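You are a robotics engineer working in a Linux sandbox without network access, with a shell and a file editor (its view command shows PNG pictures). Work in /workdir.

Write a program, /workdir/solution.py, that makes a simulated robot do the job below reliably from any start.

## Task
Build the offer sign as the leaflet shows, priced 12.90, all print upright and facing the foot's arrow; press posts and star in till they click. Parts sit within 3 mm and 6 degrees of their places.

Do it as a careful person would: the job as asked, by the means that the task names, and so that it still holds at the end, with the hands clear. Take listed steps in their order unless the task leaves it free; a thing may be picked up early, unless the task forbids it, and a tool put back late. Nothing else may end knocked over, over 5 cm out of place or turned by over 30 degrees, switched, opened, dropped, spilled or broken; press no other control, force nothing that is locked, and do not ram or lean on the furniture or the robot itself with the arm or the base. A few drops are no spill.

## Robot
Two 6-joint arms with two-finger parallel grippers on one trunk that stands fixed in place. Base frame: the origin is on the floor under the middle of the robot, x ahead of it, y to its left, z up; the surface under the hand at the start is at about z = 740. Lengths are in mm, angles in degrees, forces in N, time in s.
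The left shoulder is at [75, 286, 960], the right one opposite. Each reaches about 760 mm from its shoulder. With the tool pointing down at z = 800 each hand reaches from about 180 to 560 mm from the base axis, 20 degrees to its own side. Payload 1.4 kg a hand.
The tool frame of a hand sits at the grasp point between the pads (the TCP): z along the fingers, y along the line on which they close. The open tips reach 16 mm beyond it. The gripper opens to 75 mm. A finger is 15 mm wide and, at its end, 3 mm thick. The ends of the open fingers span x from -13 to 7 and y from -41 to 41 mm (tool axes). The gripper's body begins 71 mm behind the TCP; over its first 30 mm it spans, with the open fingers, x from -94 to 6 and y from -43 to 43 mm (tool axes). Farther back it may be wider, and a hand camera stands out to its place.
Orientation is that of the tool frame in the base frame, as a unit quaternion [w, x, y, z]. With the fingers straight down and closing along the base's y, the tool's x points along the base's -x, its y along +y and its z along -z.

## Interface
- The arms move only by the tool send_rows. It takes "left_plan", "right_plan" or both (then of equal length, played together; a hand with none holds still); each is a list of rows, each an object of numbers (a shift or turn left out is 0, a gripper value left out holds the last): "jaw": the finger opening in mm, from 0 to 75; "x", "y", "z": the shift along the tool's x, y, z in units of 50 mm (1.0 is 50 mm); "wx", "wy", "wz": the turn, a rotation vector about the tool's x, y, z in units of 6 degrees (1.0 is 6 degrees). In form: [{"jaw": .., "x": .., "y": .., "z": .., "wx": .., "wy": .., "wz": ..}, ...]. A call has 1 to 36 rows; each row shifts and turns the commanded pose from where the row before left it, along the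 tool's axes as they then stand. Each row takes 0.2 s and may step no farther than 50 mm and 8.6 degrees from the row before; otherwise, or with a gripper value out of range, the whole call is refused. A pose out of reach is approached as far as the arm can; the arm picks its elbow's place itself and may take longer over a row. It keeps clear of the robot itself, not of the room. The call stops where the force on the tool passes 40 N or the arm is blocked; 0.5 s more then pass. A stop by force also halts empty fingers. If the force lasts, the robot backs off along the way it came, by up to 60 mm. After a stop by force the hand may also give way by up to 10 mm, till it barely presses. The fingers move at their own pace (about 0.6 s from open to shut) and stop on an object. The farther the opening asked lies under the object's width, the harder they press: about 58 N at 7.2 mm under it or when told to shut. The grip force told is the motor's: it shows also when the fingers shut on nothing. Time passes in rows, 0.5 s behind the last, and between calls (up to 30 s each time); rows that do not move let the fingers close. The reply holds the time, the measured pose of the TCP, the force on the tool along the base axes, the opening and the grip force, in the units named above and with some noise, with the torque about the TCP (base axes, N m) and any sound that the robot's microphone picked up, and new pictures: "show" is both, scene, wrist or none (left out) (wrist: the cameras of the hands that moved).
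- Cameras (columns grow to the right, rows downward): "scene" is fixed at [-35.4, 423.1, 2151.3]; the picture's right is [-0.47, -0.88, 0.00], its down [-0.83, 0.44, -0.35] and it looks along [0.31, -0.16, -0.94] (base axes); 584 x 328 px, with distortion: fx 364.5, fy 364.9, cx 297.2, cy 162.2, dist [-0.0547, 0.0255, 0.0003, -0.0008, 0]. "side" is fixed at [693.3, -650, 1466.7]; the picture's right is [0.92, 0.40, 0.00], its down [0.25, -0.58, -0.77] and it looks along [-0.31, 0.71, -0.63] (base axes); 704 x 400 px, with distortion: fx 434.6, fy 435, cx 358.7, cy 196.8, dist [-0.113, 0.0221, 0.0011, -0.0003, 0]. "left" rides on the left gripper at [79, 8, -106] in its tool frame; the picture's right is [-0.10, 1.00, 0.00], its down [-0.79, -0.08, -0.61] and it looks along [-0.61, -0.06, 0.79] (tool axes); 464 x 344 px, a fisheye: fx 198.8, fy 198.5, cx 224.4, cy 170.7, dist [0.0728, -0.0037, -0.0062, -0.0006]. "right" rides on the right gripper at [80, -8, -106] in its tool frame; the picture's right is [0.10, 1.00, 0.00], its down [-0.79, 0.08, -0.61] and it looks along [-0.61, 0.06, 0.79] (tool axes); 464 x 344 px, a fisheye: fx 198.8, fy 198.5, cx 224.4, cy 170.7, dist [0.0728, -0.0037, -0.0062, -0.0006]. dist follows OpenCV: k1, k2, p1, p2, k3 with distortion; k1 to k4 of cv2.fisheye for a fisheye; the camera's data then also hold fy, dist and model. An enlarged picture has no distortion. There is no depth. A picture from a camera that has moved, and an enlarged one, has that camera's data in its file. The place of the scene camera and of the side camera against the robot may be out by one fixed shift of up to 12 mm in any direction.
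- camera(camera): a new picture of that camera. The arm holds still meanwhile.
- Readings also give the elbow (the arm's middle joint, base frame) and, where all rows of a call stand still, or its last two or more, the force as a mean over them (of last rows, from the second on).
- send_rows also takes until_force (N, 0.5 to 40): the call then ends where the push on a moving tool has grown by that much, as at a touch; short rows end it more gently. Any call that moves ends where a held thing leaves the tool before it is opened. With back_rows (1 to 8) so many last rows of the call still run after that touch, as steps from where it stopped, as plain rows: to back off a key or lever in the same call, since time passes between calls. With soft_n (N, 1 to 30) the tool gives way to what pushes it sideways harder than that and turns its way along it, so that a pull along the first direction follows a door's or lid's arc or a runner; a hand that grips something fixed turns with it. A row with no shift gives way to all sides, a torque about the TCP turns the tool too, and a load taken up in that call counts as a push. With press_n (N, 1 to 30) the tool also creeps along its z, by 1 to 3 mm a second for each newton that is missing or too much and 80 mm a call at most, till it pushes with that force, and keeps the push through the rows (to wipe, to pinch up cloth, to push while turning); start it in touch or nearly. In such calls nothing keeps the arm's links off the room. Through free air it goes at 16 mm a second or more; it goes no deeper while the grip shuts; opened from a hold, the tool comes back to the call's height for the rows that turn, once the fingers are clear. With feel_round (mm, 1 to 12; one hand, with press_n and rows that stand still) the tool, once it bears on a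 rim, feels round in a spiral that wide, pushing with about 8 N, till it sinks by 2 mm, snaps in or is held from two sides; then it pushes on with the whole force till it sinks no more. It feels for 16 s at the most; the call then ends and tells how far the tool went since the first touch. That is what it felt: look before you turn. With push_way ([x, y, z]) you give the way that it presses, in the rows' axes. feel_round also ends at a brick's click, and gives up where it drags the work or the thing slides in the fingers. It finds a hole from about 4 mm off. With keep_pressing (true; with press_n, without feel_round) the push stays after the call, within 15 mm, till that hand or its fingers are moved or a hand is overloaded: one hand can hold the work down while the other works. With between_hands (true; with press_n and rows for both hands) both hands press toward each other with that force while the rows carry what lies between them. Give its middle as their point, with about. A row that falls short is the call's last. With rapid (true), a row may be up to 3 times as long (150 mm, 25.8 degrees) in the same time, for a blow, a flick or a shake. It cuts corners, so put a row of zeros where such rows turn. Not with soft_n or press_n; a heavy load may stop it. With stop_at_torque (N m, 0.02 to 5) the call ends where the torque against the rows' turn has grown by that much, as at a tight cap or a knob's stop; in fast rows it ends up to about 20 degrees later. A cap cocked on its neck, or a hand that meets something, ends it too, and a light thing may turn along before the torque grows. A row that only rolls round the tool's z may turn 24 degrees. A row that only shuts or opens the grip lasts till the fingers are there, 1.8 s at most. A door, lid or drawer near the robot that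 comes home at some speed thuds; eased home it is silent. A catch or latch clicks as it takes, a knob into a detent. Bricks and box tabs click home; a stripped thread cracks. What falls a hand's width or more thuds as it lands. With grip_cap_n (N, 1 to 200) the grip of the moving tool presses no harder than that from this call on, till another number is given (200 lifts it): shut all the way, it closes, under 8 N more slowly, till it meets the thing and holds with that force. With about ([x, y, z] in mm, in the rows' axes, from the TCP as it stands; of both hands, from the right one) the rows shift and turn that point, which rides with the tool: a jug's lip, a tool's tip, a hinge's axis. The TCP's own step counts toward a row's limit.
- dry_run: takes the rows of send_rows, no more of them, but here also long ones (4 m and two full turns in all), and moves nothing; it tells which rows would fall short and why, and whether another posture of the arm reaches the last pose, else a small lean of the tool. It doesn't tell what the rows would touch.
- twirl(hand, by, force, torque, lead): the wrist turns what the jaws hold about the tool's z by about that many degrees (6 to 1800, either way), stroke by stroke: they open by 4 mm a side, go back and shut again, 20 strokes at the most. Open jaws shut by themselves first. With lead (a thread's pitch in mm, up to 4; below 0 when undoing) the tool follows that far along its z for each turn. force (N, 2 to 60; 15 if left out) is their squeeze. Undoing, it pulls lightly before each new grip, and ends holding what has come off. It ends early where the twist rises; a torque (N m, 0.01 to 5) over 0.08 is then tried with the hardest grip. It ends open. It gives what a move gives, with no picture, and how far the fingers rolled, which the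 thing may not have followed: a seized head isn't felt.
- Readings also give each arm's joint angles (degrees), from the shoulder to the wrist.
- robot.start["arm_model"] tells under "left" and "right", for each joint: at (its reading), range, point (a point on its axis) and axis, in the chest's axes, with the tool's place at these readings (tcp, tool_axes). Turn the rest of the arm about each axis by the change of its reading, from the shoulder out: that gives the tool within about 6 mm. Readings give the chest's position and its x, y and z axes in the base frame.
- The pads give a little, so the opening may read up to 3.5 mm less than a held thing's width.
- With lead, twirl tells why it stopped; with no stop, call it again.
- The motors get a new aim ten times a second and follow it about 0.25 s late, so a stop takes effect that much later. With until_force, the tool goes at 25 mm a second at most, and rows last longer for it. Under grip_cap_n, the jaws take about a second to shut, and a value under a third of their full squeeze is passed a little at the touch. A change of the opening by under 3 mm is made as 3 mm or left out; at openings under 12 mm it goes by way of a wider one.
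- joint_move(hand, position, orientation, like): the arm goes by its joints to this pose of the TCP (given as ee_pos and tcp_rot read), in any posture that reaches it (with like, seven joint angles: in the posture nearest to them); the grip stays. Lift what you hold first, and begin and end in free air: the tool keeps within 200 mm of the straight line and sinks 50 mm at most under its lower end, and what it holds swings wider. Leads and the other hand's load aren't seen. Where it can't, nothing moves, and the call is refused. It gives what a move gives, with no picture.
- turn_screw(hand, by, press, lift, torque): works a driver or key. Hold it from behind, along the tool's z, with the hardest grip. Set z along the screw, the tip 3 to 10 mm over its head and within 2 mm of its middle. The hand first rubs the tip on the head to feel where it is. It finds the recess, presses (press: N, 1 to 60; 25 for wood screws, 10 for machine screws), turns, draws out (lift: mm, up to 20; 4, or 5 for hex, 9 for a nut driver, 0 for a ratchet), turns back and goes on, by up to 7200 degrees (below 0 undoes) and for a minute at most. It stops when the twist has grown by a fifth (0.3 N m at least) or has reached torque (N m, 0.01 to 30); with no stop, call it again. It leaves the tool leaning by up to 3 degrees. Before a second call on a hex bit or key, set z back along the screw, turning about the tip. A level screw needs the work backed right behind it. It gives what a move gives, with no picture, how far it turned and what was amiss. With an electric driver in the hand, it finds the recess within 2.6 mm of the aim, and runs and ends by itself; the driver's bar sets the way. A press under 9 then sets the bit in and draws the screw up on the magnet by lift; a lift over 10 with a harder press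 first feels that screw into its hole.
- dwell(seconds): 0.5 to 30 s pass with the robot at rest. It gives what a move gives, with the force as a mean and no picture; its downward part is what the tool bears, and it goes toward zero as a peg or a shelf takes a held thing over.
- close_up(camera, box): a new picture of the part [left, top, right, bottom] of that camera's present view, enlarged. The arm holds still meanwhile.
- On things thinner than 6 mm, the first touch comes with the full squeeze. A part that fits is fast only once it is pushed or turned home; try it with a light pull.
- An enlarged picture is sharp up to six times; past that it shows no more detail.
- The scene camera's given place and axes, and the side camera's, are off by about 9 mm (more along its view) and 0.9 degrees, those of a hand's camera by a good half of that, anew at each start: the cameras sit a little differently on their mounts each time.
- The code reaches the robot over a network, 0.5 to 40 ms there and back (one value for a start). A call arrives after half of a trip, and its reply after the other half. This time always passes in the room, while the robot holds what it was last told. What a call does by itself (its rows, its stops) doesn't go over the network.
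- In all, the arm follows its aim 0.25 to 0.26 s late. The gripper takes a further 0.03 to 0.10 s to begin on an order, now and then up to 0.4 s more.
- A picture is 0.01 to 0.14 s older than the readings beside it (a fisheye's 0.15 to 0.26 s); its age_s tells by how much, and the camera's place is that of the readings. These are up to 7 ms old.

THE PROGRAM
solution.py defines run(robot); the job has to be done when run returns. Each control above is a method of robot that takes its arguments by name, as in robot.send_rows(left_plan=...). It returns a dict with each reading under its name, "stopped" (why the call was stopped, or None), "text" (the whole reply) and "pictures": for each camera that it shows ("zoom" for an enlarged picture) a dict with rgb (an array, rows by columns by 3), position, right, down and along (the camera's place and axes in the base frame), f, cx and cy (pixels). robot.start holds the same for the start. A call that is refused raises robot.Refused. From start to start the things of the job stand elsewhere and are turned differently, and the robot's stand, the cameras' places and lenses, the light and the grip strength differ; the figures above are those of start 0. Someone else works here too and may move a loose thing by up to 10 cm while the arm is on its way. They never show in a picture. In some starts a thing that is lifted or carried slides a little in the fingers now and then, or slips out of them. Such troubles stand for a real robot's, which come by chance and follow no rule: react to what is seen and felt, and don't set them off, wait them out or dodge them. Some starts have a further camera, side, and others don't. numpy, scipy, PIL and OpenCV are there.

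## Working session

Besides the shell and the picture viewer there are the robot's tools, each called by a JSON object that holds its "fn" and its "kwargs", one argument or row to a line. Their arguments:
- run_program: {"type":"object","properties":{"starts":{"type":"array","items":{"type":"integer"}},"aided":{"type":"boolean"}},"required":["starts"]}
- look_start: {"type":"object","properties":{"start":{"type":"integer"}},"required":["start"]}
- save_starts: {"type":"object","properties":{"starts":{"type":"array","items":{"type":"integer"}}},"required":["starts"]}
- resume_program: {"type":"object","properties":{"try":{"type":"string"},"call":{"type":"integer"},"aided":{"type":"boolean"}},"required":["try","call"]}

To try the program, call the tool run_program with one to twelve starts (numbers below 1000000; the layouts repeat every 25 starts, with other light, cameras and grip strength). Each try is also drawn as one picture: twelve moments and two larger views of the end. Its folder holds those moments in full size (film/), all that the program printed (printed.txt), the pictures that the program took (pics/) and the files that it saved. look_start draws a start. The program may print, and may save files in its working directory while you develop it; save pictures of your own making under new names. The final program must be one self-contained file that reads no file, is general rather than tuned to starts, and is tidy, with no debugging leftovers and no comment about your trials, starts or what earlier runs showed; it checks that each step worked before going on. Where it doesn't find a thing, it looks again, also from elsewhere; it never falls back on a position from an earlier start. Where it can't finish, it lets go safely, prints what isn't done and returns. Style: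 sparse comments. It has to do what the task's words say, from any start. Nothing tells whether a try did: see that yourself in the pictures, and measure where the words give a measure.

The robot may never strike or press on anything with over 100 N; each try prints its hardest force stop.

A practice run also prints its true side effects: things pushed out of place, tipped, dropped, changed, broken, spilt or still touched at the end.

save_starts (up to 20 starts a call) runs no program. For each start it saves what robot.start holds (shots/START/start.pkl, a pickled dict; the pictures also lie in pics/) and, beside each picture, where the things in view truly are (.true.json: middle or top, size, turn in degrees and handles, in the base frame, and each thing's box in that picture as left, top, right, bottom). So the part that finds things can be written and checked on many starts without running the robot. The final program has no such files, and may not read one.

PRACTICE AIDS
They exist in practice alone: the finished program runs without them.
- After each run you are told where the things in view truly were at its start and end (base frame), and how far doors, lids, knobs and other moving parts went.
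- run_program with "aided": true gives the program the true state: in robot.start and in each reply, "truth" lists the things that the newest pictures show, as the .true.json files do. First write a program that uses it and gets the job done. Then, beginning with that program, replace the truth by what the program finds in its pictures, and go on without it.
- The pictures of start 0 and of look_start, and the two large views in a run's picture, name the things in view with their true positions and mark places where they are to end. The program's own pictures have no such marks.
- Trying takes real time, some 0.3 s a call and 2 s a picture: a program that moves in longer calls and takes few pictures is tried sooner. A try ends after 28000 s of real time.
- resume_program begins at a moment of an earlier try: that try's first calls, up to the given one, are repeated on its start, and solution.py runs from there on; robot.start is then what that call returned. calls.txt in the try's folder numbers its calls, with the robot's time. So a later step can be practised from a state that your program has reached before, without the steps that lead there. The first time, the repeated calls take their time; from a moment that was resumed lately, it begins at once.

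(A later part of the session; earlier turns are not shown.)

View /workdir/v/m.png

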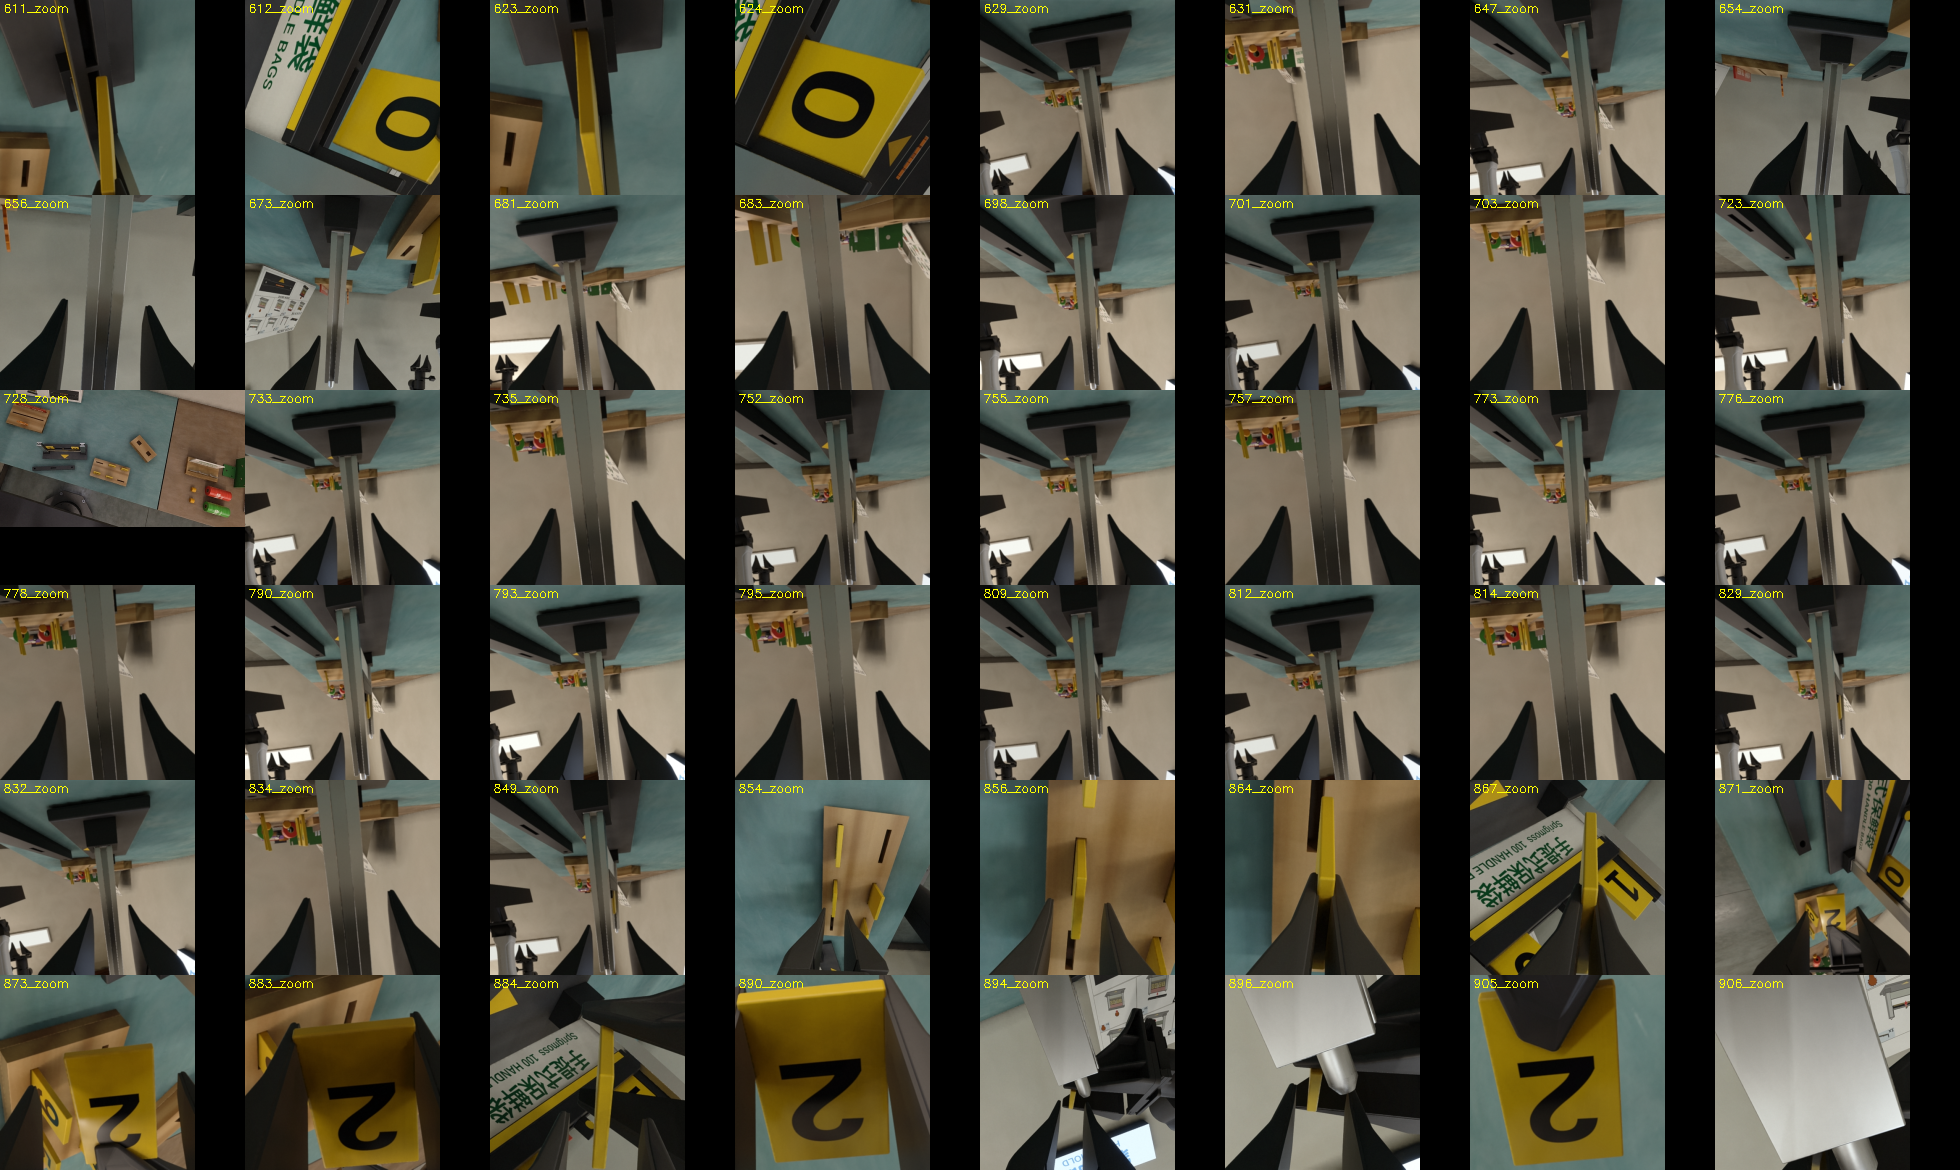

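```bash
cd /workdir && python3 mk.py src/dbg.py ex/e8.py
```

```text
(no output)
```

{"fn": "run_program", "kwargs": {
  "starts": [266,275,277,289],
  "aided": true
}}

```text
start 266: the program ran to its end; ended at 1482 s after 761 calls; force stops 0; side effects: none; picture: runs/061_start266/film.png
truly, at the start (base frame, mm): sign foot middle [551.0, 130.0, 757.0], turned 0.0 degrees; name slat middle [606.0, 352.0, 769.0], turned -90.0 degrees; header slat middle [661.0, 351.0, 769.0], turned -90.0 degrees; price cassette middle [472.0, 335.0, 778.0], turned -75.0 degrees; figure nine tile middle [390.0, -143.0, 780.0], turned -90.0 degrees; figure one tile middle [390.0, -283.0, 780.0], turned -90.0 degrees; figure zero tile middle [454.0, -143.0, 780.0], turned -90.0 degrees; figure two tile middle [454.0, -213.0, 780.0], turned -90.0 degrees; top rail middle [358.0, 99.0, 749.0], turned 108.0 degrees; sign post middle [582.0, -397.0, 846.0], turned -127.0 degrees; sign post middle [630.0, -333.0, 846.0], turned -127.0 degrees; sale star middle [551.0, 352.0, 788.0], turned -90.0 degrees; figure five tile middle [390.0, -213.0, 780.0], turned -90.0 degrees; tile block middle [422.0, -213.0, 751.0], turned -90.0 degrees; figure seven tile middle [454.0, -283.0, 780.0], turned -90.0 degrees; slat block middle [606.0, 352.0, 750.0], turned -90.0 degrees
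truly, at the end (base frame, mm): sign foot middle [371.0, 70.0, 757.0], turned -76.0 degrees; name slat middle [371.0, 70.0, 795.0], turned -76.0 degrees; header slat middle [661.0, 351.0, 769.0], turned -90.0 degrees; price cassette middle [371.0, 69.0, 854.0], turned -76.0 degrees; figure nine tile middle [390.0, -143.0, 780.0], turned -90.0 degrees; figure one tile middle [354.0, 133.0, 856.0], turned -76.0 degrees; figure zero tile middle [387.0, 5.0, 856.0], turned -76.0 degrees; figure two tile middle [382.0, 62.0, 784.0], turned -75.0 degrees; top rail middle [474.0, 526.0, 749.0], turned -159.0 degrees; sign post middle [397.0, -33.0, 851.0], turned -77.0 degrees; sign post middle [345.0, 172.0, 851.0], turned -77.0 degrees; sale star middle [551.0, 352.0, 788.0], turned -90.0 degrees
Had to stop: no hand can get at the tile
Not done: tile, tile, header slat, top rail, star

start 275: the program ran to its end; ended at 1331 s after 742 calls; force stops 0; side effects: none; picture: runs/061_start275/film.png
truly, at the start (base frame, mm): sign foot middle [600.0, -85.0, 757.0], turned -161.0 degrees; name slat middle [457.0, 279.0, 769.0], turned -62.0 degrees; header slat middle [506.0, 306.0, 769.0], turned -62.0 degrees; price cassette middle [270.0, 434.0, 778.0], turned -92.0 degrees; figure nine tile middle [259.0, -129.0, 780.0], turned -76.0 degrees; figure one tile middle [293.0, -265.0, 780.0], turned -76.0 degrees; figure zero tile middle [321.0, -113.0, 780.0], turned -76.0 degrees; figure two tile middle [338.0, -181.0, 780.0], turned -76.0 degrees; top rail middle [384.0, 67.0, 749.0], turned -12.0 degrees; sign post middle [521.0, -327.0, 846.0], turned -121.0 degrees; sign post middle [563.0, -258.0, 846.0], turned -121.0 degrees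; sale star middle [409.0, 253.0, 788.0], turned -62.0 degrees; figure five tile middle [276.0, -197.0, 780.0], turned -76.0 degrees; figure seven tile middle [355.0, -249.0, 780.0], turned -76.0 degrees; tile block middle [307.0, -189.0, 751.0], turned -76.0 degrees; post block middle [542.0, -292.0, 757.0], turned -121.0 degrees
truly, at the end (base frame, mm): sign foot middle [340.0, 39.0, 757.0], turned -151.0 degrees; name slat middle [340.0, 39.0, 795.0], turned -151.0 degrees; header slat middle [339.0, 39.0, 913.0], turned -151.0 degrees; price cassette middle [341.0, 39.0, 854.0], turned -151.0 degrees; figure nine tile middle [320.0, 27.0, 856.0], turned -151.0 degrees; figure one tile middle [399.0, 72.0, 856.0], turned -151.0 degrees; figure zero tile middle [283.0, 7.0, 856.0], turned -151.0 degrees; figure two tile middle [362.0, 51.0, 856.0], turned -151.0 degrees; top rail middle [339.0, 39.0, 945.0], turned 29.0 degrees; sign post middle [432.0, 91.0, 851.0], turned 29.0 degrees; sign post middle [247.0, -13.0, 850.0], turned 29.0 degrees; sale star middle [339.0, 39.0, 983.0], turned -151.0 degrees; end cap middle [299.0, -632.0, 751.0], turned -178.0 degrees
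The sign is built.

start 277: the program ran to its end; ended at 1226 s after 671 calls; force stops 0; side effects: none; picture: runs/061_start277/film.png
truly, at the start (base frame, mm): sign foot middle [467.0, 113.0, 757.0], turned 90.0 degrees; name slat middle [504.0, 426.0, 769.0], turned -100.0 degrees; header slat middle [558.0, 416.0, 769.0], turned -100.0 degrees; price cassette middle [357.0, 371.0, 778.0], turned -90.0 degrees; figure nine tile middle [443.0, -175.0, 780.0], turned -77.0 degrees; figure one tile middle [475.0, -311.0, 780.0], turned -77.0 degrees; figure zero tile middle [505.0, -160.0, 780.0], turned -77.0 degrees; figure two tile middle [521.0, -228.0, 780.0], turned -77.0 degrees; top rail middle [331.0, 98.0, 749.0], turned 79.0 degrees; sign post middle [669.0, -281.0, 846.0], turned -89.0 degrees; sign post middle [668.0, -201.0, 846.0], turned -89.0 degrees; sale star middle [449.0, 435.0, 788.0], turned -100.0 degrees; end cap middle [349.0, -632.0, 751.0], turned -178.0 degrees; end cap middle [409.0, -632.0, 751.0], turned -178.0 degrees; figure five tile middle [459.0, -243.0, 780.0], turned -77.0 degrees; slat block middle [504.0, 426.0, 750.0], turned -100.0 degrees
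truly, at the end (base frame, mm): sign foot middle [350.0, 52.0, 757.0], turned 89.0 degrees; name slat middle [350.0, 52.0, 795.0], turned 89.0 degrees; header slat middle [351.0, 52.0, 913.0], turned 89.0 degrees; price cassette middle [350.0, 52.0, 854.0], turned 89.0 degrees; figure nine tile middle [351.0, 75.0, 856.0], turned 89.0 degrees; figure one tile middle [348.0, -15.0, 856.0], turned 88.0 degrees; figure zero tile middle [351.0, 118.0, 856.0], turned 89.0 degrees; figure two tile middle [350.0, 28.0, 856.0], turned 88.0 degrees; top rail middle [350.0, 51.0, 945.0], turned 89.0 degrees; sign post middle [348.0, -54.0, 851.0], turned -91.0 degrees; sign post middle [353.0, 158.0, 851.0], turned -91.0 degrees; sale star middle [350.0, 51.0, 983.0], turned 89.0 degrees
The sign is built.

start 289: the program ran to its end; ended at 1156 s after 645 calls; force stops 0; side effects: none; picture: runs/061_start289/film.png
truly, at the start (base frame, mm): sign foot middle [496.0, 90.0, 757.0], turned 2.0 degrees; name slat middle [437.0, 437.0, 769.0], turned -67.0 degrees; header slat middle [487.0, 458.0, 769.0], turned -67.0 degrees; price cassette middle [254.0, 402.0, 778.0], turned -95.0 degrees; figure nine tile middle [336.0, -175.0, 780.0], turned -93.0 degrees; figure one tile middle [328.0, -315.0, 780.0], turned -93.0 degrees; figure zero tile middle [400.0, -179.0, 780.0], turned -93.0 degrees; figure two tile middle [396.0, -249.0, 780.0], turned -93.0 degrees; top rail middle [284.0, 13.0, 749.0], turned 105.0 degrees; sign post middle [506.0, -305.0, 846.0], turned -82.0 degrees; sign post middle [494.0, -226.0, 846.0], turned -82.0 degrees; sale star middle [387.0, 415.0, 788.0], turned -67.0 degrees; figure five tile middle [332.0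, -245.0, 780.0], turned -93.0 degrees; tile block middle [364.0, -247.0, 751.0], turned -93.0 degrees; figure seven tile middle [391.0, -319.0, 780.0], turned -93.0 degrees; slat block middle [437.0, 437.0, 750.0], turned -67.0 degrees
truly, at the end (base frame, mm): sign foot middle [348.0, 80.0, 757.0], turned -106.0 degrees; name slat middle [349.0, 81.0, 795.0], turned -107.0 degrees; header slat middle [349.0, 81.0, 913.0], turned -106.0 degrees; price cassette middle [348.0, 81.0, 854.0], turned -106.0 degrees; figure nine tile middle [341.0, 58.0, 856.0], turned -107.0 degrees; figure one tile middle [367.0, 145.0, 856.0], turned -106.0 degrees; figure zero tile middle [329.0, 17.0, 856.0], turned -107.0 degrees; figure two tile middle [355.0, 104.0, 856.0], turned -107.0 degrees; top rail middle [348.0, 81.0, 945.0], turned -107.0 degrees; sign post middle [378.0, 182.0, 851.0], turned 74.0 degrees; sign post middle [318.0, -21.0, 851.0], turned 73.0 degrees; sale star middle [348.0, 81.0, 983.0], turned -107.0 degrees; end cap middle [299.0, -632.0, 751.0], turned -178.0 degrees
The sign is built.
```

```bash
cd /workdir; ls; wc -l src/*.py; diff -rq src src_060; ls runs/061_start266 | head -50
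```

```text
an1.py
an2.py
an3.py
an4.py
an5.py
chk.py
ck.py
dev.py
e1.py
ed.py
ex
fin.py
lay.py
lg.sh
meas.py
meas2.py
meas3.py
mk.py
mock.py
mont.py
p1.py
p10.py
p11.py
p12.py
p13.py
p14.py
p2.py
p3.py
p4.py
p5.py
p6.py
p7.py
p8.py
p9.py
pics
plot.py
rec.py
runs
shots
solution.py
src
src_037
src_040
src_042
src_049
src_050
src_052
src_054
src_060
start0
t.py
t10.py
t11.py
t12.py
t13.py
t14.py
t15.py
t16.py
t17.py
t18.py
t19.py
t2.py
t20.py
t21.py
t22.py
t23.py
t24.py
t25.py
t3.py
t4.py
t5.py
t6.py
t7.py
t8.py
t9.py
v
   117 src/a_geom.py
   172 src/b_shapes.py
   283 src/c_fit.py
   259 src/d_find.py
    82 src/dbg.py
   278 src/e_arm.py
    38 src/exp0.py
   270 src/f_cell.py
   574 src/g_plan.py
   160 src/h_job.py
   431 src/i_build.py
   300 src/j_rescue.py
     9 src/k_run.py
    42 src/kin0.py
  3015 total
calls.txt
ck_0116_step0.b64
ck_0161_step1.b64
ck_0253_step2.b64
ck_0295_step3.b64
ck_0327_step4.b64
ck_0372_step5.b64
ck_0416_step6.b64
ck_0475_hull01.b64
ck_0491_hull02.b64
ck_0529_hull03.b64
ck_0544_hull04.b64
ck_0582_hull05.b64
ck_0597_hull06.b64
ck_0635_hull07.b64
ck_0649_hull08.b64
ck_0689_hull09.b64
ck_0704_hull10.b64
ck_0742_hull11.b64
ck_0757_hull12.b64
film
film.png
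h_01_far.jpg
h_02_near.jpg
h_03_far.jpg
h_04_near.jpg
h_05_far.jpg
h_06_near.jpg
h_07_far.jpg
h_08_near.jpg
h_09_far.jpg
h_10_near.jpg
h_11_far.jpg
h_12_near.jpg
log.txt
o_001_search_scene.jpg
o_002_search_scene.jpg
o_003_search_scene.jpg
o_004_mount_left.jpg
o_005_tour_left.jpg
o_006_tour_left.jpg
o_007_tour_left.jpg
o_008_tour_left.jpg
o_009_mount_right.jpg
o_010_tour_right.jpg
o_011_tour_right.jpg
o_012_tour_right.jpg
o_013_tour_right.jpg
o_014_tiles_right.jpg
o_015_print_left.jpg
```

```bash
cd /workdir; wc runs/061_start266/log.txt
```

```text
  316  5266 28611 runs/061_start266/log.txt
```

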